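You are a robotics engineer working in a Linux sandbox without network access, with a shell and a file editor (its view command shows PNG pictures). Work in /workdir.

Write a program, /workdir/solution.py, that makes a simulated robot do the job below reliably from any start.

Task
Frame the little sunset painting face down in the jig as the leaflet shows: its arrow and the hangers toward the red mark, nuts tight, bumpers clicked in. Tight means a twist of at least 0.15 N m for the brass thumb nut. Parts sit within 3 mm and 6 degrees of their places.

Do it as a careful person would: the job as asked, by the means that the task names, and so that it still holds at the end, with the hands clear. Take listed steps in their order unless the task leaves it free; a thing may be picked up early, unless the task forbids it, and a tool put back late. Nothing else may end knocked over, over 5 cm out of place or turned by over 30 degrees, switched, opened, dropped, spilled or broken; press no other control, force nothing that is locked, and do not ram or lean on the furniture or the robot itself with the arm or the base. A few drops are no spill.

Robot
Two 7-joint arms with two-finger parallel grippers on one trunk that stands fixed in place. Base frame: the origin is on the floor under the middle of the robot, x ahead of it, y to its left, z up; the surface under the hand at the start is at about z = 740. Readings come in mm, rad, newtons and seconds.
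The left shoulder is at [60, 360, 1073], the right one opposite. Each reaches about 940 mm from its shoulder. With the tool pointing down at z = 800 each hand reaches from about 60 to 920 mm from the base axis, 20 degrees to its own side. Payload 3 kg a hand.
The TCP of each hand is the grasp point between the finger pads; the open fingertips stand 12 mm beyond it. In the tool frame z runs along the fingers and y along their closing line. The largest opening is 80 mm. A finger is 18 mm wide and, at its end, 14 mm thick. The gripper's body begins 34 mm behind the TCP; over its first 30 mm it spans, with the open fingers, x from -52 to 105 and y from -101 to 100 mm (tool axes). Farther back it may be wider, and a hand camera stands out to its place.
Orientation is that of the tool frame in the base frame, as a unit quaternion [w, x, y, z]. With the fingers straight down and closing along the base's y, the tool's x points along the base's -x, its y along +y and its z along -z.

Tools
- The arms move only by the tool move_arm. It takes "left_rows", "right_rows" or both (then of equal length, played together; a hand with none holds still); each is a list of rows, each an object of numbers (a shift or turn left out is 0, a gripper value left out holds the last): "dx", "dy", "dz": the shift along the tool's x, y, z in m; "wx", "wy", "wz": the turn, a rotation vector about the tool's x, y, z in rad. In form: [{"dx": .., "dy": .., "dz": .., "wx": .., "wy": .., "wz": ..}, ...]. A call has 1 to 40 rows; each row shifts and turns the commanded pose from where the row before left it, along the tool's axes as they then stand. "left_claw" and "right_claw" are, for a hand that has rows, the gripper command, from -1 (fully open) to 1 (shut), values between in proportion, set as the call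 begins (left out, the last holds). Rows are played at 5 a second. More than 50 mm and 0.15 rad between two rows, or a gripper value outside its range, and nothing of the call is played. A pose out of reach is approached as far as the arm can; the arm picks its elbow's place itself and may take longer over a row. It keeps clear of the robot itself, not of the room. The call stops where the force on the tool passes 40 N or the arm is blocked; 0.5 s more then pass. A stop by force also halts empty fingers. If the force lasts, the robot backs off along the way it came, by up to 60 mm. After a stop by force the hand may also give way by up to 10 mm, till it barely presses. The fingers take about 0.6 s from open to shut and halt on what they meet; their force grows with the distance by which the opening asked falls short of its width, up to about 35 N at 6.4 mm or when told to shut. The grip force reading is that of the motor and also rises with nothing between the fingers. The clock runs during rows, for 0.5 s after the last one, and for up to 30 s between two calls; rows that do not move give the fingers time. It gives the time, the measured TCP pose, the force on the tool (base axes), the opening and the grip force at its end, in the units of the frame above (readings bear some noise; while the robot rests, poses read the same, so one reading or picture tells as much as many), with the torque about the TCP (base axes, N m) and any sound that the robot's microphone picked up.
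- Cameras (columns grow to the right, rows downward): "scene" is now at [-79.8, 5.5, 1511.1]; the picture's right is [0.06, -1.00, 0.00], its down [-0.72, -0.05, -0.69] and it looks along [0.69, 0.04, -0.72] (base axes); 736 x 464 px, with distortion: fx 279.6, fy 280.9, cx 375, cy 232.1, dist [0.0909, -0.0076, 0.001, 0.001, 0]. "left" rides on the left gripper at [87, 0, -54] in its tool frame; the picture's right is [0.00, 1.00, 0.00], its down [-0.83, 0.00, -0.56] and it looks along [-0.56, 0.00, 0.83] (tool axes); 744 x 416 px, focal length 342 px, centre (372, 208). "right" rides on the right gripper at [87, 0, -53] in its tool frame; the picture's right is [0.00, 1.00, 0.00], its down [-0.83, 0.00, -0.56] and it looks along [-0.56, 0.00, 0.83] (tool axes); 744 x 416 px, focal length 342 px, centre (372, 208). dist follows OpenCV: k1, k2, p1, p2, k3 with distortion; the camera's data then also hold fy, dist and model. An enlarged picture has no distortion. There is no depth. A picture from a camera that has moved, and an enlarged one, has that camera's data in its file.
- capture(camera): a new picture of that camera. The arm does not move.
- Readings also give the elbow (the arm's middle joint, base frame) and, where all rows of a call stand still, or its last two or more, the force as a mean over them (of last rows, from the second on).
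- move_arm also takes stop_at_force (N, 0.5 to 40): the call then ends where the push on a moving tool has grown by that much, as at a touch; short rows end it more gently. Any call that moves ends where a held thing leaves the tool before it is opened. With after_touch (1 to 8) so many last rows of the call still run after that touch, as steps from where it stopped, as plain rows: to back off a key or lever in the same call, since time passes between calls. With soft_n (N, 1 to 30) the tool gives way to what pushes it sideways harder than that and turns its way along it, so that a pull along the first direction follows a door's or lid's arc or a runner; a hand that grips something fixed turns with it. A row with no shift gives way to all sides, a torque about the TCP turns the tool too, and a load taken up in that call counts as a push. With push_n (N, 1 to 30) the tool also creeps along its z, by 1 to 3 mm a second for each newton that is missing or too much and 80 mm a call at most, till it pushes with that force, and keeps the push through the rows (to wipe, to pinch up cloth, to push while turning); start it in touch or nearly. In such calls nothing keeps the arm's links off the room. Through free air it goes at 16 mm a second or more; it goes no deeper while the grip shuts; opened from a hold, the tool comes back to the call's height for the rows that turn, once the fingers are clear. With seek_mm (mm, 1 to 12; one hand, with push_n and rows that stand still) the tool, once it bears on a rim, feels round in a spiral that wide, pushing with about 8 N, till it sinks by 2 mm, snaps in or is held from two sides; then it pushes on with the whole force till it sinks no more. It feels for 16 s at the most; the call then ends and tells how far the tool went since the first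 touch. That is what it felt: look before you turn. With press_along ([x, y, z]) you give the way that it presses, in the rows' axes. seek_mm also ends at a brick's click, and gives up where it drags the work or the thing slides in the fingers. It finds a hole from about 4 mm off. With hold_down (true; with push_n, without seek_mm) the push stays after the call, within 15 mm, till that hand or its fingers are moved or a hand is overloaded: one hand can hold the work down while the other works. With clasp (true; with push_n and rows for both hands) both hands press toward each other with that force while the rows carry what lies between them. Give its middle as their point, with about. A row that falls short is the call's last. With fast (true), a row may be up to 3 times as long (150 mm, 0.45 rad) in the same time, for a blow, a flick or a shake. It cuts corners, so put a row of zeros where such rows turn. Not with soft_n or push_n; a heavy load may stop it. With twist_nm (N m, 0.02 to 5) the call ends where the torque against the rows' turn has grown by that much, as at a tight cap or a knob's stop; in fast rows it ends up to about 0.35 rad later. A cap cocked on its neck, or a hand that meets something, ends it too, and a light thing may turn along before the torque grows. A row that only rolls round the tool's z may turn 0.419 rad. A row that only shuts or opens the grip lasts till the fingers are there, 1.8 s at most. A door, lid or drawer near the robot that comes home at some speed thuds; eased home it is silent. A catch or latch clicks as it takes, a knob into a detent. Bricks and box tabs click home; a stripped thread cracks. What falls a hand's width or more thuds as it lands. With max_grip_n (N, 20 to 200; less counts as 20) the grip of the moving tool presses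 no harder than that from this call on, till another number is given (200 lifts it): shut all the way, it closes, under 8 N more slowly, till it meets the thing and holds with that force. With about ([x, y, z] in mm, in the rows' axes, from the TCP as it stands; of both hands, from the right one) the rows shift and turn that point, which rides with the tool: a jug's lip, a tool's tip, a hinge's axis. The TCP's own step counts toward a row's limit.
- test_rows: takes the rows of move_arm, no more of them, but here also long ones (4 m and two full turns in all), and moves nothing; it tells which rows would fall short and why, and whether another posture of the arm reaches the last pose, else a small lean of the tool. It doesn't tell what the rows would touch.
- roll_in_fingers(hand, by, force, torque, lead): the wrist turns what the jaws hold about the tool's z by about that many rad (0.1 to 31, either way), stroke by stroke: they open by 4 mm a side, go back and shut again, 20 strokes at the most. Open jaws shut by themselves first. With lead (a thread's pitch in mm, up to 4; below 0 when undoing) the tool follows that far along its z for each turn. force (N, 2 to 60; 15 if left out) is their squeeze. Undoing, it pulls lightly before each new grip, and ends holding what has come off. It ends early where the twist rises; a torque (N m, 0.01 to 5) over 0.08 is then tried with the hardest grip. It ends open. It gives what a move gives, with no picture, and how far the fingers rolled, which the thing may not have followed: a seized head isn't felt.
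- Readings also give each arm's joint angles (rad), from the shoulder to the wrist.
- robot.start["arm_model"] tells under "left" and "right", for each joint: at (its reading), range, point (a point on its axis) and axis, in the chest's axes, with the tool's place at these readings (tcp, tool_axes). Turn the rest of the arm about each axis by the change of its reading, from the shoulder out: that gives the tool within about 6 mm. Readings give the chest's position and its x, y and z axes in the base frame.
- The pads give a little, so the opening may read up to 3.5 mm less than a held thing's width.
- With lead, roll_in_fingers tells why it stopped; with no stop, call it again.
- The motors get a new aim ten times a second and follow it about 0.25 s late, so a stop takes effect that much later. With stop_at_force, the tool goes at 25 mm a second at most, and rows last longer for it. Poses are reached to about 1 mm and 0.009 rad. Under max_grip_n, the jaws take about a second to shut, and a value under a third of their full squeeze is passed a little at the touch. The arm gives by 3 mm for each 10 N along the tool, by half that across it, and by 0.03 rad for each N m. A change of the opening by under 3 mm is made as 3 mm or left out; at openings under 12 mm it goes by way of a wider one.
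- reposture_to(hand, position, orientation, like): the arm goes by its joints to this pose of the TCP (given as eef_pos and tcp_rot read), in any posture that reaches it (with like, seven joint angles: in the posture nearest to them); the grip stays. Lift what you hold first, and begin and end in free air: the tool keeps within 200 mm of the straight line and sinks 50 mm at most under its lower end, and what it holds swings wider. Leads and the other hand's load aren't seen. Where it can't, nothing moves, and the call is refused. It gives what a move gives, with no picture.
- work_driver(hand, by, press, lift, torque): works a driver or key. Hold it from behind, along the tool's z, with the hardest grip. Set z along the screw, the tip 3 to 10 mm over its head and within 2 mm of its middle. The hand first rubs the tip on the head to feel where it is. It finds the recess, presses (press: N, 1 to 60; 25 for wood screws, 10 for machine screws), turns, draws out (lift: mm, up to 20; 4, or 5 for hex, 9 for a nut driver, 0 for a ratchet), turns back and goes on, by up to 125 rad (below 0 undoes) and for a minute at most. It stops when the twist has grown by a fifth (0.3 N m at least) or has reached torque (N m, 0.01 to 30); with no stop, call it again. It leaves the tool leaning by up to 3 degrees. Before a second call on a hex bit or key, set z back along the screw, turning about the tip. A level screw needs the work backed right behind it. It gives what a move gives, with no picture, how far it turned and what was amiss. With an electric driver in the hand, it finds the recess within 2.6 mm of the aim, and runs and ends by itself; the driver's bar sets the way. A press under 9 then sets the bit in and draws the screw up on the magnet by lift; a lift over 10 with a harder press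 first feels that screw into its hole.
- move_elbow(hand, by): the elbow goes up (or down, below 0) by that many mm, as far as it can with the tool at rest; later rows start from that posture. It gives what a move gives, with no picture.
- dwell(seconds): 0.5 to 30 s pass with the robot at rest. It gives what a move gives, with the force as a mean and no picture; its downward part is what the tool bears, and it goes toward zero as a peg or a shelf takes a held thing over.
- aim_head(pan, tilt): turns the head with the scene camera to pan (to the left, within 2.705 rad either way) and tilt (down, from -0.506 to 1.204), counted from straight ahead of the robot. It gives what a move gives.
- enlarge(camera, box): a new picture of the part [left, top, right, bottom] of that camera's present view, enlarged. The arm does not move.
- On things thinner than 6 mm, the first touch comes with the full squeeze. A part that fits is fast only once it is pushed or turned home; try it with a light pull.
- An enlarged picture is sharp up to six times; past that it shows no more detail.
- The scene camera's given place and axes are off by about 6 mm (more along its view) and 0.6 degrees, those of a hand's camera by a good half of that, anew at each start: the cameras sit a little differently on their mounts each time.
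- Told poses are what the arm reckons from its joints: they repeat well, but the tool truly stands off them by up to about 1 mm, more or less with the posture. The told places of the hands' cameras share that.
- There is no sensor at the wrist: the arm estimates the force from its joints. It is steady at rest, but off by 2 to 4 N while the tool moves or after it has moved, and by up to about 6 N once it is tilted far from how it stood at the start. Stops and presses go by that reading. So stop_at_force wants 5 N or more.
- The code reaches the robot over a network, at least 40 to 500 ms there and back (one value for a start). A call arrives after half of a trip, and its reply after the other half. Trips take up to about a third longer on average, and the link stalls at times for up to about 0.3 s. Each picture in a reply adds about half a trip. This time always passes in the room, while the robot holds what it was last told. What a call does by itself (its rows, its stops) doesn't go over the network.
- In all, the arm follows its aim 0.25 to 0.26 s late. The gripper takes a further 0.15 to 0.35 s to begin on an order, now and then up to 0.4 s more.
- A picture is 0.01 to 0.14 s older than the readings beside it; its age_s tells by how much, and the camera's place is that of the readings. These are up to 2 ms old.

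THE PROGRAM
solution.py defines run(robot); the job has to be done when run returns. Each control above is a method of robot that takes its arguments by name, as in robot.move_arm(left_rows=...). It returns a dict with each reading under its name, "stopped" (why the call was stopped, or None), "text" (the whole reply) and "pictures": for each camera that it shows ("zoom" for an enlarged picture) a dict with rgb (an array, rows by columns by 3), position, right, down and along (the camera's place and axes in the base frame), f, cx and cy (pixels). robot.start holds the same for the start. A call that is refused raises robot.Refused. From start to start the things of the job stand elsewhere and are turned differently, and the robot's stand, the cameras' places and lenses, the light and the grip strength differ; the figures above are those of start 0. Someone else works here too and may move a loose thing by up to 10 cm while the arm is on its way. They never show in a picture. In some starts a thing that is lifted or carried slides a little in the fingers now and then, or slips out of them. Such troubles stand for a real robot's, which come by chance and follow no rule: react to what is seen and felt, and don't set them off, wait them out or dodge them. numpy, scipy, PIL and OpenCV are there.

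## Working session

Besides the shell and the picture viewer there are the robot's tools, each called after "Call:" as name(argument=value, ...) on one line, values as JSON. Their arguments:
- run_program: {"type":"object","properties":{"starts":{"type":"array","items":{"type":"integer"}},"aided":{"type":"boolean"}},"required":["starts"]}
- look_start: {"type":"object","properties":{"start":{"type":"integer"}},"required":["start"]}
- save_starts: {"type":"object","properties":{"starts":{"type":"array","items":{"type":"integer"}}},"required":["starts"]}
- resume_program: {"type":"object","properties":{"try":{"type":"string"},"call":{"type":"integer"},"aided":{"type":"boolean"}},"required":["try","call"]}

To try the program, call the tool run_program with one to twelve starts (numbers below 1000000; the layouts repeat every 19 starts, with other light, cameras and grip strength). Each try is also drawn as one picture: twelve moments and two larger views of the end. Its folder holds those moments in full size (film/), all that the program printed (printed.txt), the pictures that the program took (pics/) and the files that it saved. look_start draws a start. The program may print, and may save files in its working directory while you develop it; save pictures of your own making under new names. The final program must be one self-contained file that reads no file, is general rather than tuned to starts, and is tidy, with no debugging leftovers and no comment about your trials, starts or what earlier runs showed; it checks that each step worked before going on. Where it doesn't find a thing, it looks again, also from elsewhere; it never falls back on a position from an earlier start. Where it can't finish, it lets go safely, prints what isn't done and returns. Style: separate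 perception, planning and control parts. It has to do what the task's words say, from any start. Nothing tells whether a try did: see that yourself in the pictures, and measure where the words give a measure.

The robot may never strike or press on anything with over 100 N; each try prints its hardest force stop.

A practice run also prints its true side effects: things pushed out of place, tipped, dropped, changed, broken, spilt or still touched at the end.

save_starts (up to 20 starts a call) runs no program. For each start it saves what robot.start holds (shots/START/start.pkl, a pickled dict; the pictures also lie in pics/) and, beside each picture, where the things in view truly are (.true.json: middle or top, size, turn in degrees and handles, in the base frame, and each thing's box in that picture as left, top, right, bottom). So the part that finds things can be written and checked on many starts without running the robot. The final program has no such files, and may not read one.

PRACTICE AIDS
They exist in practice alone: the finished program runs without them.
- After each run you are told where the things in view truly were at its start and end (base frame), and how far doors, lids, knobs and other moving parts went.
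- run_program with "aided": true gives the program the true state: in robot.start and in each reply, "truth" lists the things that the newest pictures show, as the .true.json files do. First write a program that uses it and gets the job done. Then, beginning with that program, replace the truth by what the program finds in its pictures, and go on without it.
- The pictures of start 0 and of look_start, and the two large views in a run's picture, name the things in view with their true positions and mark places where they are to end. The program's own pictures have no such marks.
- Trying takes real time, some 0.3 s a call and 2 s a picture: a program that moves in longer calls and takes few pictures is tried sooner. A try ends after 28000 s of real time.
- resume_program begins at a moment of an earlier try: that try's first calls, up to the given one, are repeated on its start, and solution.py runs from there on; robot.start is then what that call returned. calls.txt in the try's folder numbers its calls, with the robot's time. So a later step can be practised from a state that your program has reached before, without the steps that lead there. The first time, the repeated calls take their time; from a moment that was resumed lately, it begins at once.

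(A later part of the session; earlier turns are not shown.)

Call:
run_program(starts=[146,156,157,158,159,160,161,162,163,164,165,166])

```text
start 146: the program ran to its end; ended at 1878 s after 979 calls; force stops 0; side effects: none; picture: runs/053_start146/film.png
truly, at the start (base frame, mm): hanger frame bar middle [601.0, 487.0, 760.0], turned -1.0 degrees; drilled frame bar middle [625.0, 355.0, 760.0], turned -3.0 degrees; short frame bar middle [596.0, 414.0, 760.0], turned -2.0 degrees; short frame bar middle [810.0, 559.0, 760.0], turned -177.0 degrees; yellow bow-tie peg middle [468.0, 26.0, 746.0], turned -111.0 degrees; white canvas clip middle [704.0, 201.0, 755.0], turned 93.0 degrees; yellow bow-tie peg middle [501.0, -218.0, 754.0], turned 32.0 degrees; white canvas clip middle [635.0, 174.0, 755.0], turned -164.0 degrees; yellow bow-tie peg middle [633.0, -8.0, 746.0], turned 152.0 degrees; white canvas clip middle [452.0, 74.0, 743.0], turned -99.0 degrees; yellow bow-tie peg middle [792.0, 118.0, 746.0], turned 159.0 degrees; white canvas clip middle [626.0, -268.0, 748.0], turned 141.0 degrees; little sunset painting middle [746.0, -162.0, 780.0], turned -88.0 degrees; brass thumb nut middle [729.0, -303.0, 745.0], turned 121.0 degrees; brass thumb nut middle [454.0, -127.0, 745.0], turned 90.0 degrees; brass thumb nut middle [635.0, -113.0, 749.0], turned -118.0 degrees
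truly, at the end (base frame, mm): hanger frame bar middle [699.0, 156.0, 772.0], turned 90.0 degrees; drilled frame bar middle [551.0, 155.0, 772.0], turned -90.0 degrees; short frame bar middle [625.0, 255.0, 772.0], turned -180.0 degrees; short frame bar middle [625.0, 55.0, 772.0], turned 0.0 degrees; yellow bow-tie peg middle [550.0, 256.0, 766.0], turned -135.0 degrees; white canvas clip middle [625.0, 57.0, 773.0], turned 0.0 degrees; white canvas clip middle [698.0, 155.0, 773.0], turned 90.0 degrees; yellow bow-tie peg middle [699.0, 55.0, 766.0], turned 45.0 degrees; white canvas clip middle [625.0, 254.0, 773.0], turned 179.0 degrees; yellow bow-tie peg middle [550.0, 55.0, 766.0], turned 135.0 degrees; white canvas clip middle [552.0, 156.0, 773.0], turned -89.0 degrees; little sunset painting middle [625.0, 155.0, 765.0], turned 90.0 degrees; brass thumb nut middle [625.0, 52.0, 784.0], turned 171.0 degrees; brass thumb nut middle [625.0, 258.0, 784.0], turned 1.0 degrees; brass thumb nut middle [702.0, 156.0, 784.0], turned -20.0 degrees; brass thumb nut middle [548.0, 155.0, 784.0], turned 133.0 degrees
The painting is framed.
END calls=979 t=1877.7 real=3927 setbacks=0

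start 156: the program ran to its end; ended at 1783 s after 1054 calls; force stops 0; side effects: none; picture: runs/053_start156/film.png
truly, at the start (base frame, mm): hanger frame bar middle [509.0, 302.0, 760.0], turned 6.0 degrees; drilled frame bar middle [556.0, 151.0, 760.0], turned -5.0 degrees; short frame bar middle [535.0, 216.0, 760.0], turned 176.0 degrees; short frame bar middle [397.0, 405.0, 760.0], turned 167.0 degrees; yellow bow-tie peg middle [633.0, -176.0, 746.0], turned -160.0 degrees; white canvas clip middle [612.0, -496.0, 743.0], turned 107.0 degrees; yellow bow-tie peg middle [499.0, -519.0, 746.0], turned -54.0 degrees; white canvas clip middle [427.0, -524.0, 743.0], turned 41.0 degrees; yellow bow-tie peg middle [488.0, -294.0, 746.0], turned 109.0 degrees; white canvas clip middle [342.0, 3.0, 750.0], turned -48.0 degrees; yellow bow-tie peg middle [603.0, -222.0, 746.0], turned -105.0 degrees; white canvas clip middle [409.0, -324.0, 751.0], turned -149.0 degrees; little sunset painting middle [579.0, -342.0, 780.0], turned -89.0 degrees; brass thumb nut middle [337.0, -487.0, 750.0], turned -9.0 degrees; brass thumb nut middle [351.0, -312.0, 753.0], turned 40.0 degrees; brass thumb nut middle [347.0, -176.0, 749.0], turned 56.0 degrees
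truly, at the end (base frame, mm): hanger frame bar middle [549.0, -45.0, 772.0], turned 90.0 degrees; drilled frame bar middle [401.0, -45.0, 772.0], turned -90.0 degrees; short frame bar middle [475.0, 54.0, 772.0], turned 180.0 degrees; short frame bar middle [475.0, -145.0, 772.0], turned 0.0 degrees; yellow bow-tie peg middle [400.0, 55.0, 766.0], turned -135.0 degrees; white canvas clip middle [548.0, -46.0, 773.0], turned 90.0 degrees; yellow bow-tie peg middle [549.0, -146.0, 766.0], turned 44.0 degrees; white canvas clip middle [474.0, -144.0, 773.0], turned 0.0 degrees; yellow bow-tie peg middle [400.0, -146.0, 766.0], turned 136.0 degrees; white canvas clip middle [402.0, -45.0, 773.0], turned -88.0 degrees; yellow bow-tie peg middle [550.0, 55.0, 766.0], turned -46.0 degrees; white canvas clip middle [474.0, 54.0, 773.0], turned -179.0 degrees; little sunset painting middle [475.0, -45.0, 765.0], turned 90.0 degrees; brass thumb nut middle [552.0, -45.0, 784.0], turned 136.0 degrees; brass thumb nut middle [475.0, -148.0, 784.0], turned 28.0 degrees; brass thumb nut middle [475.0, 57.0, 784.0], turned -53.0 degrees
Setback: the bumper slipped out of the fingers.
The painting is framed.
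END calls=1054 t=1783.4 real=3915 setbacks=1

start 157: the program ran to its end; ended at 1687 s after 984 calls; force stops 0; side effects: none; picture: runs/053_start157/film.png
truly, at the start (base frame, mm): hanger frame bar middle [498.0, 395.0, 760.0], turned -178.0 degrees; drilled frame bar middle [580.0, 257.0, 760.0], turned -3.0 degrees; short frame bar middle [605.0, 320.0, 760.0], turned 7.0 degrees; short frame bar middle [555.0, 472.0, 760.0], turned -178.0 degrees; yellow bow-tie peg middle [408.0, 144.0, 746.0], turned 119.0 degrees; white canvas clip middle [422.0, -7.0, 743.0], turned 118.0 degrees; yellow bow-tie peg middle [499.0, -343.0, 754.0], turned -49.0 degrees; white canvas clip middle [642.0, -45.0, 755.0], turned 67.0 degrees; yellow bow-tie peg middle [439.0, -116.0, 746.0], turned 16.0 degrees; white canvas clip middle [557.0, -334.0, 756.0], turned 13.0 degrees; yellow bow-tie peg middle [608.0, -194.0, 746.0], turned 149.0 degrees; white canvas clip middle [592.0, 101.0, 755.0], turned -11.0 degrees; little sunset painting middle [713.0, -174.0, 780.0], turned -95.0 degrees; brass thumb nut middle [398.0, -68.0, 745.0], turned 119.0 degrees; brass thumb nut middle [721.0, 36.0, 745.0], turned 65.0 degrees; brass thumb nut middle [615.0, -407.0, 745.0], turned 114.0 degrees
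truly, at the end (base frame, mm): hanger frame bar middle [650.0, 54.0, 772.0], turned 90.0 degrees; drilled frame bar middle [501.0, 54.0, 772.0], turned -90.0 degrees; short frame bar middle [576.0, 154.0, 772.0], turned 180.0 degrees; short frame bar middle [575.0, -46.0, 772.0], turned 0.0 degrees; white canvas clip middle [576.0, 153.0, 773.0], turned 180.0 degrees; yellow bow-tie peg middle [650.0, -46.0, 766.0], turned -135.0 degrees; white canvas clip middle [648.0, 53.0, 773.0], turned 90.0 degrees; yellow bow-tie peg middle [500.0, 155.0, 766.0], turned 44.0 degrees; white canvas clip middle [575.0, -44.0, 773.0], turned 0.0 degrees; yellow bow-tie peg middle [501.0, -46.0, 766.0], turned 135.0 degrees; white canvas clip middle [503.0, 55.0, 773.0], turned -90.0 degrees; little sunset painting middle [576.0, 54.0, 765.0], turned 90.0 degrees; brass thumb nut middle [653.0, 54.0, 784.0], turned 95.0 degrees; brass thumb nut middle [576.0, 157.0, 784.0], turned -15.0 degrees; brass thumb nut middle [575.0, -49.0, 784.0], turned 170.0 degrees; brass thumb nut middle [498.0, 54.0, 784.0], turned 125.0 degrees
Setback: the clip slipped out of the fingers.
Setback: the clip is not where it was.
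Setback: the clip is not where it was.
Setback: the painting sits askew in the fingers.
The painting is framed.
END calls=983 t=1686.7 real=3788 setbacks=4

start 158: the program ran to its end; ended at 1526 s after 944 calls; force stops 1, the hardest at 40 N; side effects: none; picture: runs/053_start158/film.png
truly, at the start (base frame, mm): hanger frame bar middle [657.0, 332.0, 760.0], turned -3.0 degrees; drilled frame bar middle [589.0, 184.0, 760.0], turned -172.0 degrees; short frame bar middle [627.0, 261.0, 760.0], turned 6.0 degrees; short frame bar middle [640.0, 417.0, 760.0], turned 10.0 degrees; yellow bow-tie peg middle [556.0, -210.0, 754.0], turned 27.0 degrees; white canvas clip middle [447.0, -196.0, 743.0], turned 151.0 degrees; yellow bow-tie peg middle [744.0, -171.0, 746.0], turned -145.0 degrees; white canvas clip middle [446.0, -335.0, 743.0], turned 24.0 degrees; yellow bow-tie peg middle [448.0, -262.0, 746.0], turned 94.0 degrees; white canvas clip middle [514.0, -193.0, 748.0], turned 156.0 degrees; yellow bow-tie peg middle [475.0, -91.0, 746.0], turned 45.0 degrees; white canvas clip middle [544.0, -381.0, 751.0], turned -52.0 degrees; little sunset painting middle [743.0, -317.0, 780.0], turned -93.0 degrees; brass thumb nut middle [523.0, -470.0, 745.0], turned 80.0 degrees; brass thumb nut middle [540.0, -429.0, 753.0], turned 45.0 degrees; brass thumb nut middle [464.0, -16.0, 745.0], turned -164.0 degrees
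truly, at the end (base frame, mm): hanger frame bar middle [699.0, 4.0, 772.0], turned 90.0 degrees; drilled frame bar middle [551.0, 5.0, 772.0], turned -90.0 degrees; short frame bar middle [625.0, 105.0, 772.0], turned 180.0 degrees; short frame bar middle [625.0, -95.0, 772.0], turned 0.0 degrees; yellow bow-tie peg middle [700.0, -96.0, 766.0], turned 42.0 degrees; white canvas clip middle [624.0, 104.0, 773.0], turned 179.0 degrees; yellow bow-tie peg middle [550.0, 106.0, 766.0], turned -132.0 degrees; white canvas clip middle [552.0, 6.0, 773.0], turned -89.0 degrees; yellow bow-tie peg middle [550.0, -95.0, 766.0], turned 135.0 degrees; white canvas clip middle [698.0, 4.0, 773.0], turned 88.0 degrees; yellow bow-tie peg middle [700.0, 105.0, 766.0], turned 133.0 degrees; white canvas clip middle [624.0, -94.0, 773.0], turned 1.0 degrees; little sunset painting middle [625.0, 5.0, 765.0], turned 90.0 degrees; brass thumb nut middle [625.0, -98.0, 784.0], turned 112.0 degrees; brass thumb nut middle [548.0, 5.0, 784.0], turned 51.0 degrees; brass thumb nut middle [625.0, 108.0, 784.0], turned 116.0 degrees
The painting is framed.
END calls=944 t=1525.7 real=3426 setbacks=0

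start 159: the program ran to its end; ended at 3191 s after 1395 calls; force stops 0; side effects: none; picture: runs/053_start159/film.png
truly, at the start (base frame, mm): hanger frame bar middle [513.0, 469.0, 760.0], turned 157.0 degrees; drilled frame bar middle [535.0, 358.0, 760.0], turned 0.0 degrees; short frame bar middle [695.0, 224.0, 760.0], turned -93.0 degrees; short frame bar middle [616.0, 614.0, 760.0], turned 24.0 degrees; yellow bow-tie peg middle [674.0, -18.0, 746.0], turned 82.0 degrees; white canvas clip middle [665.0, -289.0, 743.0], turned 7.0 degrees; yellow bow-tie peg middle [461.0, -307.0, 746.0], turned -36.0 degrees; white canvas clip middle [407.0, -11.0, 753.0], turned 162.0 degrees; yellow bow-tie peg middle [373.0, 178.0, 746.0], turned 136.0 degrees; white canvas clip middle [573.0, 168.0, 755.0], turned -84.0 degrees; yellow bow-tie peg middle [521.0, -16.0, 746.0], turned -18.0 degrees; white canvas clip middle [571.0, 118.0, 755.0], turned 24.0 degrees; little sunset painting middle [650.0, -172.0, 780.0], turned -95.0 degrees; brass thumb nut middle [466.0, -21.0, 750.0], turned -172.0 degrees; brass thumb nut middle [584.0, -25.0, 745.0], turned -119.0 degrees; brass thumb nut middle [508.0, -321.0, 745.0], turned -99.0 degrees
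truly, at the end (base frame, mm): hanger frame bar middle [600.0, 154.0, 772.0], turned 90.0 degrees; drilled frame bar middle [450.0, 154.0, 772.0], turned -90.0 degrees; short frame bar middle [525.0, 254.0, 772.0], turned 179.0 degrees; short frame bar middle [525.0, 54.0, 772.0], turned 0.0 degrees; white canvas clip middle [525.0, 56.0, 773.0], turned 0.0 degrees; yellow bow-tie peg middle [600.0, 54.0, 766.0], turned -136.0 degrees; white canvas clip middle [525.0, 253.0, 773.0], turned 178.0 degrees; white canvas clip middle [451.0, 155.0, 773.0], turned -89.0 degrees; white canvas clip middle [599.0, 154.0, 773.0], turned 91.0 degrees; little sunset painting middle [524.0, 154.0, 765.0], turned 90.0 degrees; brass thumb nut middle [525.0, 257.0, 784.0], turned 163.0 degrees; brass thumb nut middle [525.0, 51.0, 784.0], turned -41.0 degrees; brass thumb nut middle [447.0, 154.0, 784.0], turned 65.0 degrees; cork bumper middle [508.0, -265.0, 755.0], turned 74.0 degrees; cork bumper middle [415.0, -198.0, 755.0], turned 84.0 degrees; wing nut middle [410.0, 740.0, 757.0], turned -90.0 degrees
Setback: the nut slipped out of the fingers.
Setback: the nut slipped out of the fingers.
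Setback: the nut is not where it was.
Setback: the fingers missed the nut.
Setback: the nut is not where it was.
Setback: the nut is not where it was.
Setback: the nut is not where it was.
Setback: the nut is not where it was.
Setback: the fingers missed the nut.
Setback: the nut is not where it was.
Setback: the nut is not where it was.
Setback: the nut is not where it was.
Setback: the nut is not where it was.
Stopped: DEV setback cap: the nut is not where it was.
Not done: nut not in place (1), bumper not in place (2).
END calls=1395 t=3191.1 real=5965 setbacks=14

start 160: the program ran to its end; ended at 1547 s after 948 calls; force stops 0; side effects: none; picture: runs/053_start160/film.png
truly, at the start (base frame, mm): hanger frame bar middle [518.0, 500.0, 760.0], turned -3.0 degrees; drilled frame bar middle [538.0, 346.0, 760.0], turned 6.0 degrees; short frame bar middle [470.0, 420.0, 760.0], turned -179.0 degrees; short frame bar middle [623.0, 608.0, 760.0], turned 0.0 degrees; yellow bow-tie peg middle [685.0, -46.0, 746.0], turned 130.0 degrees; white canvas clip middle [560.0, -315.0, 743.0], turned -15.0 degrees; yellow bow-tie peg middle [371.0, -260.0, 751.0], turned 6.0 degrees; white canvas clip middle [737.0, -59.0, 743.0], turned 68.0 degrees; yellow bow-tie peg middle [615.0, -27.0, 746.0], turned 0.0 degrees; white canvas clip middle [459.0, -52.0, 751.0], turned 67.0 degrees; yellow bow-tie peg middle [372.0, -292.0, 746.0], turned 138.0 degrees; white canvas clip middle [363.0, -83.0, 747.0], turned -70.0 degrees; little sunset painting middle [626.0, -171.0, 780.0], turned -88.0 degrees; brass thumb nut middle [375.0, 9.0, 745.0], turned -161.0 degrees; brass thumb nut middle [610.0, -276.0, 745.0], turned 59.0 degrees; brass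 thumb nut middle [346.0, -180.0, 745.0], turned -175.0 degrees
truly, at the end (base frame, mm): hanger frame bar middle [600.0, 154.0, 772.0], turned 90.0 degrees; drilled frame bar middle [451.0, 155.0, 772.0], turned -90.0 degrees; short frame bar middle [526.0, 255.0, 772.0], turned 179.0 degrees; short frame bar middle [525.0, 55.0, 772.0], turned 0.0 degrees; yellow bow-tie peg middle [450.0, 54.0, 766.0], turned 136.0 degrees; white canvas clip middle [525.0, 56.0, 773.0], turned -1.0 degrees; yellow bow-tie peg middle [451.0, 256.0, 766.0], turned -135.0 degrees; white canvas clip middle [526.0, 254.0, 773.0], turned -178.0 degrees; yellow bow-tie peg middle [601.0, 254.0, 766.0], turned -45.0 degrees; white canvas clip middle [452.0, 155.0, 773.0], turned -90.0 degrees; yellow bow-tie peg middle [600.0, 54.0, 766.0], turned -135.0 degrees; white canvas clip middle [599.0, 154.0, 773.0], turned 90.0 degrees; little sunset painting middle [525.0, 154.0, 765.0], turned 91.0 degrees; brass thumb nut middle [603.0, 154.0, 784.0], turned -120.0 degrees; brass thumb nut middle [448.0, 155.0, 784.0], turned 131.0 degrees; brass thumb nut middle [526.0, 258.0, 784.0], turned 106.0 degrees
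The painting is framed.
END calls=948 t=1546.9 real=3567 setbacks=0

start 161: the program ran to its end; ended at 1780 s after 1045 calls; force stops 0; side effects: none; picture: runs/053_start161/film.png
truly, at the start (base frame, mm): hanger frame bar middle [751.0, 472.0, 760.0], turned 0.0 degrees; drilled frame bar middle [731.0, 349.0, 760.0], turned 5.0 degrees; short frame bar middle [696.0, 415.0, 760.0], turned -4.0 degrees; short frame bar middle [699.0, 631.0, 760.0], turned -16.0 degrees; yellow bow-tie peg middle [622.0, -262.0, 754.0], turned 44.0 degrees; white canvas clip middle [703.0, 249.0, 755.0], turned 122.0 degrees; yellow bow-tie peg middle [583.0, -314.0, 746.0], turned -106.0 degrees; white canvas clip middle [834.0, 219.0, 743.0], turned 13.0 degrees; yellow bow-tie peg middle [498.0, -227.0, 746.0], turned 42.0 degrees; white canvas clip middle [868.0, 146.0, 743.0], turned 175.0 degrees; yellow bow-tie peg middle [545.0, -329.0, 746.0], turned 99.0 degrees; white canvas clip middle [695.0, -19.0, 743.0], turned 9.0 degrees; little sunset painting middle [770.0, -147.0, 780.0], turned -88.0 degrees; brass thumb nut middle [558.0, -75.0, 753.0], turned -63.0 degrees; brass thumb nut middle [516.0, 179.0, 745.0], turned 102.0 degrees; brass thumb nut middle [750.0, -52.0, 745.0], turned 136.0 degrees
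truly, at the end (base frame, mm): hanger frame bar middle [750.0, 156.0, 772.0], turned 90.0 degrees; drilled frame bar middle [601.0, 155.0, 772.0], turned -90.0 degrees; short frame bar middle [675.0, 255.0, 772.0], turned -180.0 degrees; short frame bar middle [676.0, 55.0, 772.0], turned 0.0 degrees; white canvas clip middle [675.0, 56.0, 773.0], turned 2.0 degrees; yellow bow-tie peg middle [751.0, 55.0, 766.0], turned -135.0 degrees; white canvas clip middle [602.0, 154.0, 773.0], turned -91.0 degrees; white canvas clip middle [675.0, 255.0, 773.0], turned 179.0 degrees; yellow bow-tie peg middle [600.0, 55.0, 766.0], turned 135.0 degrees; white canvas clip middle [749.0, 156.0, 773.0], turned 90.0 degrees; little sunset painting middle [675.0, 155.0, 765.0], turned 90.0 degrees; brass thumb nut middle [598.0, 155.0, 784.0], turned -90.0 degrees; brass thumb nut middle [753.0, 156.0, 784.0], turned 17.0 degrees; brass thumb nut middle [676.0, 52.0, 784.0], turned -158.0 degrees; brass thumb nut middle [675.0, 258.0, 784.0], turned -158.0 degrees; cork bumper middle [598.0, 93.0, 775.0], turned -88.0 degrees
Setback: the drilled bar slipped out of the fingers.
The painting is framed.
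END calls=1045 t=1780.3 real=3872 setbacks=1

start 162: the program ran to its end; ended at 2045 s after 985 calls; force stops 0; side effects: none; picture: runs/053_start162/film.png
truly, at the start (base frame, mm): hanger frame bar middle [726.0, 446.0, 760.0], turned 3.0 degrees; drilled frame bar middle [715.0, 300.0, 760.0], turned -8.0 degrees; short frame bar middle [606.0, 366.0, 760.0], turned -1.0 degrees; short frame bar middle [766.0, 568.0, 760.0], turned -15.0 degrees; yellow bow-tie peg middle [522.0, 107.0, 746.0], turned 155.0 degrees; white canvas clip middle [528.0, 266.0, 743.0], turned 132.0 degrees; yellow bow-tie peg middle [586.0, -101.0, 754.0], turned -25.0 degrees; white canvas clip middle [541.0, -212.0, 748.0], turned -103.0 degrees; yellow bow-tie peg middle [550.0, -358.0, 746.0], turned -166.0 degrees; white canvas clip middle [740.0, -79.0, 743.0], turned -154.0 degrees; yellow bow-tie peg middle [813.0, -363.0, 746.0], turned 133.0 degrees; white canvas clip middle [500.0, -88.0, 743.0], turned -84.0 degrees; little sunset painting middle [803.0, -237.0, 780.0], turned -91.0 degrees; brass thumb nut middle [533.0, 56.0, 745.0], turned -105.0 degrees; brass thumb nut middle [635.0, -370.0, 745.0], turned 3.0 degrees; brass thumb nut middle [489.0, -243.0, 745.0], turned -59.0 degrees
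truly, at the end (base frame, mm): hanger frame bar middle [750.0, 104.0, 772.0], turned 90.0 degrees; drilled frame bar middle [602.0, 104.0, 772.0], turned -90.0 degrees; short frame bar middle [676.0, 205.0, 772.0], turned 180.0 degrees; short frame bar middle [675.0, 4.0, 772.0], turned 0.0 degrees; white canvas clip middle [676.0, 5.0, 773.0], turned 1.0 degrees; yellow bow-tie peg middle [601.0, 205.0, 766.0], turned -132.0 degrees; yellow bow-tie peg middle [750.0, 4.0, 766.0], turned -135.0 degrees; white canvas clip middle [603.0, 105.0, 773.0], turned -90.0 degrees; yellow bow-tie peg middle [601.0, 4.0, 766.0], turned 136.0 degrees; white canvas clip middle [676.0, 204.0, 773.0], turned 180.0 degrees; little sunset painting middle [675.0, 104.0, 765.0], turned 90.0 degrees; brass thumb nut middle [753.0, 104.0, 784.0], turned -31.0 degrees; brass thumb nut middle [675.0, 1.0, 784.0], turned 82.0 degrees; brass thumb nut middle [676.0, 208.0, 784.0], turned -18.0 degrees; brass thumb nut middle [599.0, 104.0, 784.0], turned -132.0 degrees; cork bumper middle [599.0, 166.0, 775.0], turned -63.0 degrees
Setback: the clip slipped out of the fingers.
Setback: the clip slipped out of the fingers.
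The painting is framed.
END calls=985 t=2044.8 real=4266 setbacks=2

start 163: the program ran to its end; ended at 1706 s after 994 calls; force stops 0; side effects: none; picture: runs/053_start163/film.png
truly, at the start (base frame, mm): hanger frame bar middle [650.0, 342.0, 760.0], turned 9.0 degrees; drilled frame bar middle [734.0, 95.0, 760.0], turned 94.0 degrees; short frame bar middle [578.0, 251.0, 760.0], turned 6.0 degrees; short frame bar middle [530.0, 455.0, 760.0], turned -6.0 degrees; yellow bow-tie peg middle [718.0, -160.0, 746.0], turned 57.0 degrees; white canvas clip middle [457.0, -18.0, 755.0], turned 14.0 degrees; yellow bow-tie peg middle [386.0, -140.0, 746.0], turned 168.0 degrees; white canvas clip middle [487.0, -241.0, 751.0], turned 118.0 degrees; yellow bow-tie peg middle [453.0, -462.0, 746.0], turned 4.0 degrees; white canvas clip middle [761.0, -163.0, 743.0], turned 11.0 degrees; yellow bow-tie peg middle [546.0, -456.0, 746.0], turned -117.0 degrees; white canvas clip middle [415.0, -97.0, 743.0], turned -114.0 degrees; little sunset painting middle [668.0, -300.0, 780.0], turned -86.0 degrees; brass thumb nut middle [490.0, 196.0, 745.0], turned -82.0 degrees; brass thumb nut middle [628.0, -445.0, 745.0], turned -140.0 degrees; brass thumb nut middle [447.0, 67.0, 749.0], turned -64.0 degrees
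truly, at the end (base frame, mm): hanger frame bar middle [650.0, 5.0, 772.0], turned 90.0 degrees; drilled frame bar middle [501.0, 6.0, 772.0], turned -90.0 degrees; short frame bar middle [576.0, 105.0, 772.0], turned 180.0 degrees; short frame bar middle [575.0, -95.0, 772.0], turned 0.0 degrees; yellow bow-tie peg middle [500.0, 106.0, 766.0], turned 44.0 degrees; white canvas clip middle [575.0, 104.0, 773.0], turned -180.0 degrees; yellow bow-tie peg middle [651.0, 106.0, 766.0], turned 136.0 degrees; white canvas clip middle [575.0, -93.0, 773.0], turned 0.0 degrees; yellow bow-tie peg middle [650.0, -95.0, 766.0], turned 45.0 degrees; white canvas clip middle [502.0, 6.0, 773.0], turned -90.0 degrees; yellow bow-tie peg middle [501.0, -95.0, 766.0], turned -44.0 degrees; white canvas clip middle [648.0, 5.0, 773.0], turned 90.0 degrees; little sunset painting middle [575.0, 5.0, 765.0], turned 90.0 degrees; brass thumb nut middle [576.0, 108.0, 784.0], turned 164.0 degrees; brass thumb nut middle [575.0, -98.0, 784.0], turned -64.0 degrees; brass thumb nut middle [653.0, 5.0, 784.0], turned 180.0 degrees
The painting is framed.
END calls=994 t=1706.1 real=3792 setbacks=0

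start 164: the program ran to its end; ended at 2993 s after 1491 calls; force stops 1, the hardest at 40 N; side effects: none; picture: runs/053_start164/film.png
truly, at the start (base frame, mm): hanger frame bar middle [612.0, 460.0, 760.0], turned -11.0 degrees; drilled frame bar middle [597.0, 293.0, 760.0], turned -1.0 degrees; short frame bar middle [548.0, 356.0, 760.0], turned 3.0 degrees; short frame bar middle [565.0, 556.0, 760.0], turned 171.0 degrees; yellow bow-tie peg middle [583.0, -72.0, 751.0], turned -121.0 degrees; white canvas clip middle [627.0, 201.0, 755.0], turned 133.0 degrees; yellow bow-tie peg middle [449.0, -202.0, 746.0], turned -62.0 degrees; white canvas clip middle [817.0, -37.0, 743.0], turned -84.0 degrees; yellow bow-tie peg middle [465.0, -106.0, 746.0], turned 71.0 degrees; white canvas clip middle [561.0, -308.0, 751.0], turned -156.0 degrees; yellow bow-tie peg middle [476.0, 6.0, 746.0], turned 128.0 degrees; white canvas clip middle [488.0, -332.0, 748.0], turned -157.0 degrees; little sunset painting middle [792.0, -201.0, 780.0], turned -80.0 degrees; brass thumb nut middle [818.0, 61.0, 745.0], turned 39.0 degrees; brass thumb nut middle [671.0, -302.0, 745.0], turned 167.0 degrees; brass thumb nut middle [449.0, 77.0, 745.0], turned -119.0 degrees
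truly, at the end (base frame, mm): hanger frame bar middle [700.0, 104.0, 772.0], turned 90.0 degrees; drilled frame bar middle [551.0, 105.0, 772.0], turned -90.0 degrees; short frame bar middle [625.0, 205.0, 772.0], turned 180.0 degrees; short frame bar middle [625.0, 5.0, 772.0], turned 0.0 degrees; yellow bow-tie peg middle [700.0, 4.0, 766.0], turned -136.0 degrees; white canvas clip middle [625.0, 203.0, 773.0], turned 179.0 degrees; white canvas clip middle [699.0, 104.0, 773.0], turned 88.0 degrees; yellow bow-tie peg middle [550.0, 205.0, 766.0], turned -134.0 degrees; white canvas clip middle [552.0, 106.0, 773.0], turned -89.0 degrees; yellow bow-tie peg middle [550.0, 5.0, 766.0], turned 135.0 degrees; white canvas clip middle [624.0, 6.0, 773.0], turned 1.0 degrees; little sunset painting middle [625.0, 105.0, 765.0], turned 90.0 degrees; brass thumb nut middle [625.0, 208.0, 784.0], turned -125.0 degrees; brass thumb nut middle [625.0, 2.0, 784.0], turned -59.0 degrees; brass thumb nut middle [703.0, 104.0, 784.0], turned -58.0 degrees; brass thumb nut middle [548.0, 105.0, 784.0], turned 2.0 degrees
Setback: the hanger bar slipped out of the fingers.
Setback: the hanger bar slipped out of the fingers.
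Setback: something is in the way of the hanger bar.
Setback: something is in the way of the hanger bar.
Setback: the drilled bar is not where it was.
Setback: the peg slipped out of the fingers.
Setback: the peg slipped out of the fingers.
Setback: the nut slipped out of the fingers.
The painting is framed.
END calls=1491 t=2992.4 real=5038 setbacks=8

start 165: the program ran to its end; ended at 1976 s after 1039 calls; force stops 0; side effects: none; picture: runs/053_start165/film.png
truly, at the start (base frame, mm): hanger frame bar middle [601.0, 487.0, 760.0], turned -1.0 degrees; drilled frame bar middle [625.0, 355.0, 760.0], turned -3.0 degrees; short frame bar middle [596.0, 414.0, 760.0], turned -2.0 degrees; short frame bar middle [810.0, 559.0, 760.0], turned -177.0 degrees; yellow bow-tie peg middle [468.0, 26.0, 746.0], turned -111.0 degrees; white canvas clip middle [704.0, 201.0, 755.0], turned 93.0 degrees; yellow bow-tie peg middle [501.0, -218.0, 754.0], turned 32.0 degrees; white canvas clip middle [635.0, 174.0, 755.0], turned -164.0 degrees; yellow bow-tie peg middle [633.0, -8.0, 746.0], turned 152.0 degrees; white canvas clip middle [452.0, 74.0, 743.0], turned -99.0 degrees; yellow bow-tie peg middle [792.0, 118.0, 746.0], turned 159.0 degrees; white canvas clip middle [626.0, -268.0, 748.0], turned 141.0 degrees; little sunset painting middle [746.0, -162.0, 780.0], turned -88.0 degrees; brass thumb nut middle [729.0, -303.0, 745.0], turned 121.0 degrees; brass thumb nut middle [454.0, -127.0, 745.0], turned 90.0 degrees; brass thumb nut middle [635.0, -113.0, 749.0], turned -118.0 degrees
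truly, at the end (base frame, mm): hanger frame bar middle [700.0, 155.0, 772.0], turned 90.0 degrees; drilled frame bar middle [551.0, 155.0, 772.0], turned -90.0 degrees; short frame bar middle [626.0, 255.0, 772.0], turned 180.0 degrees; short frame bar middle [625.0, 55.0, 772.0], turned 0.0 degrees; yellow bow-tie peg middle [550.0, 255.0, 766.0], turned -137.0 degrees; white canvas clip middle [699.0, 155.0, 773.0], turned 90.0 degrees; white canvas clip middle [625.0, 56.0, 773.0], turned 1.0 degrees; yellow bow-tie peg middle [700.0, 54.0, 766.0], turned 44.0 degrees; white canvas clip middle [625.0, 254.0, 773.0], turned 176.0 degrees; white canvas clip middle [552.0, 156.0, 773.0], turned -89.0 degrees; little sunset painting middle [625.0, 155.0, 765.0], turned 90.0 degrees; brass thumb nut middle [625.0, 52.0, 784.0], turned -178.0 degrees; brass thumb nut middle [626.0, 258.0, 784.0], turned 8.0 degrees; brass thumb nut middle [703.0, 155.0, 784.0], turned -14.0 degrees; brass thumb nut middle [548.0, 155.0, 784.0], turned 157.0 degrees; cork bumper middle [548.0, 217.0, 775.0], turned -55.0 degrees
Setback: the short bar slipped out of the fingers.
Setback: the nut is not where it was.
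The painting is framed.
END calls=1039 t=1975.7 real=4016 setbacks=2

start 166: the program ran to its end; ended at 1740 s after 1020 calls; force stops 0; side effects: none; picture: runs/053_start166/film.png
truly, at the start (base frame, mm): hanger frame bar middle [719.0, 426.0, 760.0], turned 175.0 degrees; drilled frame bar middle [749.0, 252.0, 760.0], turned -9.0 degrees; short frame bar middle [775.0, 342.0, 760.0], turned -4.0 degrees; short frame bar middle [608.0, 518.0, 760.0], turned 9.0 degrees; yellow bow-tie peg middle [615.0, -340.0, 754.0], turned -155.0 degrees; white canvas clip middle [724.0, 53.0, 755.0], turned 81.0 degrees; white canvas clip middle [596.0, -137.0, 751.0], turned -44.0 degrees; yellow bow-tie peg middle [557.0, -410.0, 746.0], turned 40.0 degrees; white canvas clip middle [638.0, -406.0, 743.0], turned 20.0 degrees; yellow bow-tie peg middle [789.0, -405.0, 746.0], turned -131.0 degrees; white canvas clip middle [820.0, -116.0, 743.0], turned 170.0 degrees; little sunset painting middle [780.0, -255.0, 780.0], turned -90.0 degrees; brass thumb nut middle [513.0, -86.0, 745.0], turned 3.0 degrees; brass thumb nut middle [861.0, 5.0, 745.0], turned 17.0 degrees; brass thumb nut middle [514.0, 17.0, 745.0], turned -25.0 degrees; brass thumb nut middle [520.0, -328.0, 747.0], turned 121.0 degrees
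truly, at the end (base frame, mm): hanger frame bar middle [750.0, 56.0, 772.0], turned 90.0 degrees; drilled frame bar middle [602.0, 55.0, 772.0], turned -90.0 degrees; short frame bar middle [675.0, 156.0, 772.0], turned 180.0 degrees; short frame bar middle [676.0, -45.0, 772.0], turned 0.0 degrees; yellow bow-tie peg middle [601.0, 156.0, 766.0], turned -135.0 degrees; white canvas clip middle [748.0, 55.0, 773.0], turned 90.0 degrees; white canvas clip middle [675.0, 155.0, 773.0], turned 178.0 degrees; yellow bow-tie peg middle [601.0, -45.0, 766.0], turned 134.0 degrees; white canvas clip middle [676.0, -44.0, 773.0], turned 2.0 degrees; yellow bow-tie peg middle [750.0, -45.0, 766.0], turned -134.0 degrees; white canvas clip middle [603.0, 55.0, 773.0], turned -91.0 degrees; little sunset painting middle [675.0, 56.0, 765.0], turned 90.0 degrees; brass thumb nut middle [675.0, 159.0, 784.0], turned 16.0 degrees; brass thumb nut middle [753.0, 56.0, 784.0], turned 141.0 degrees; brass thumb nut middle [599.0, 55.0, 784.0], turned -44.0 degrees; brass thumb nut middle [676.0, -48.0, 784.0], turned -162.0 degrees
The painting is framed.
END calls=1020 t=1739.4 real=3654 setbacks=0
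```

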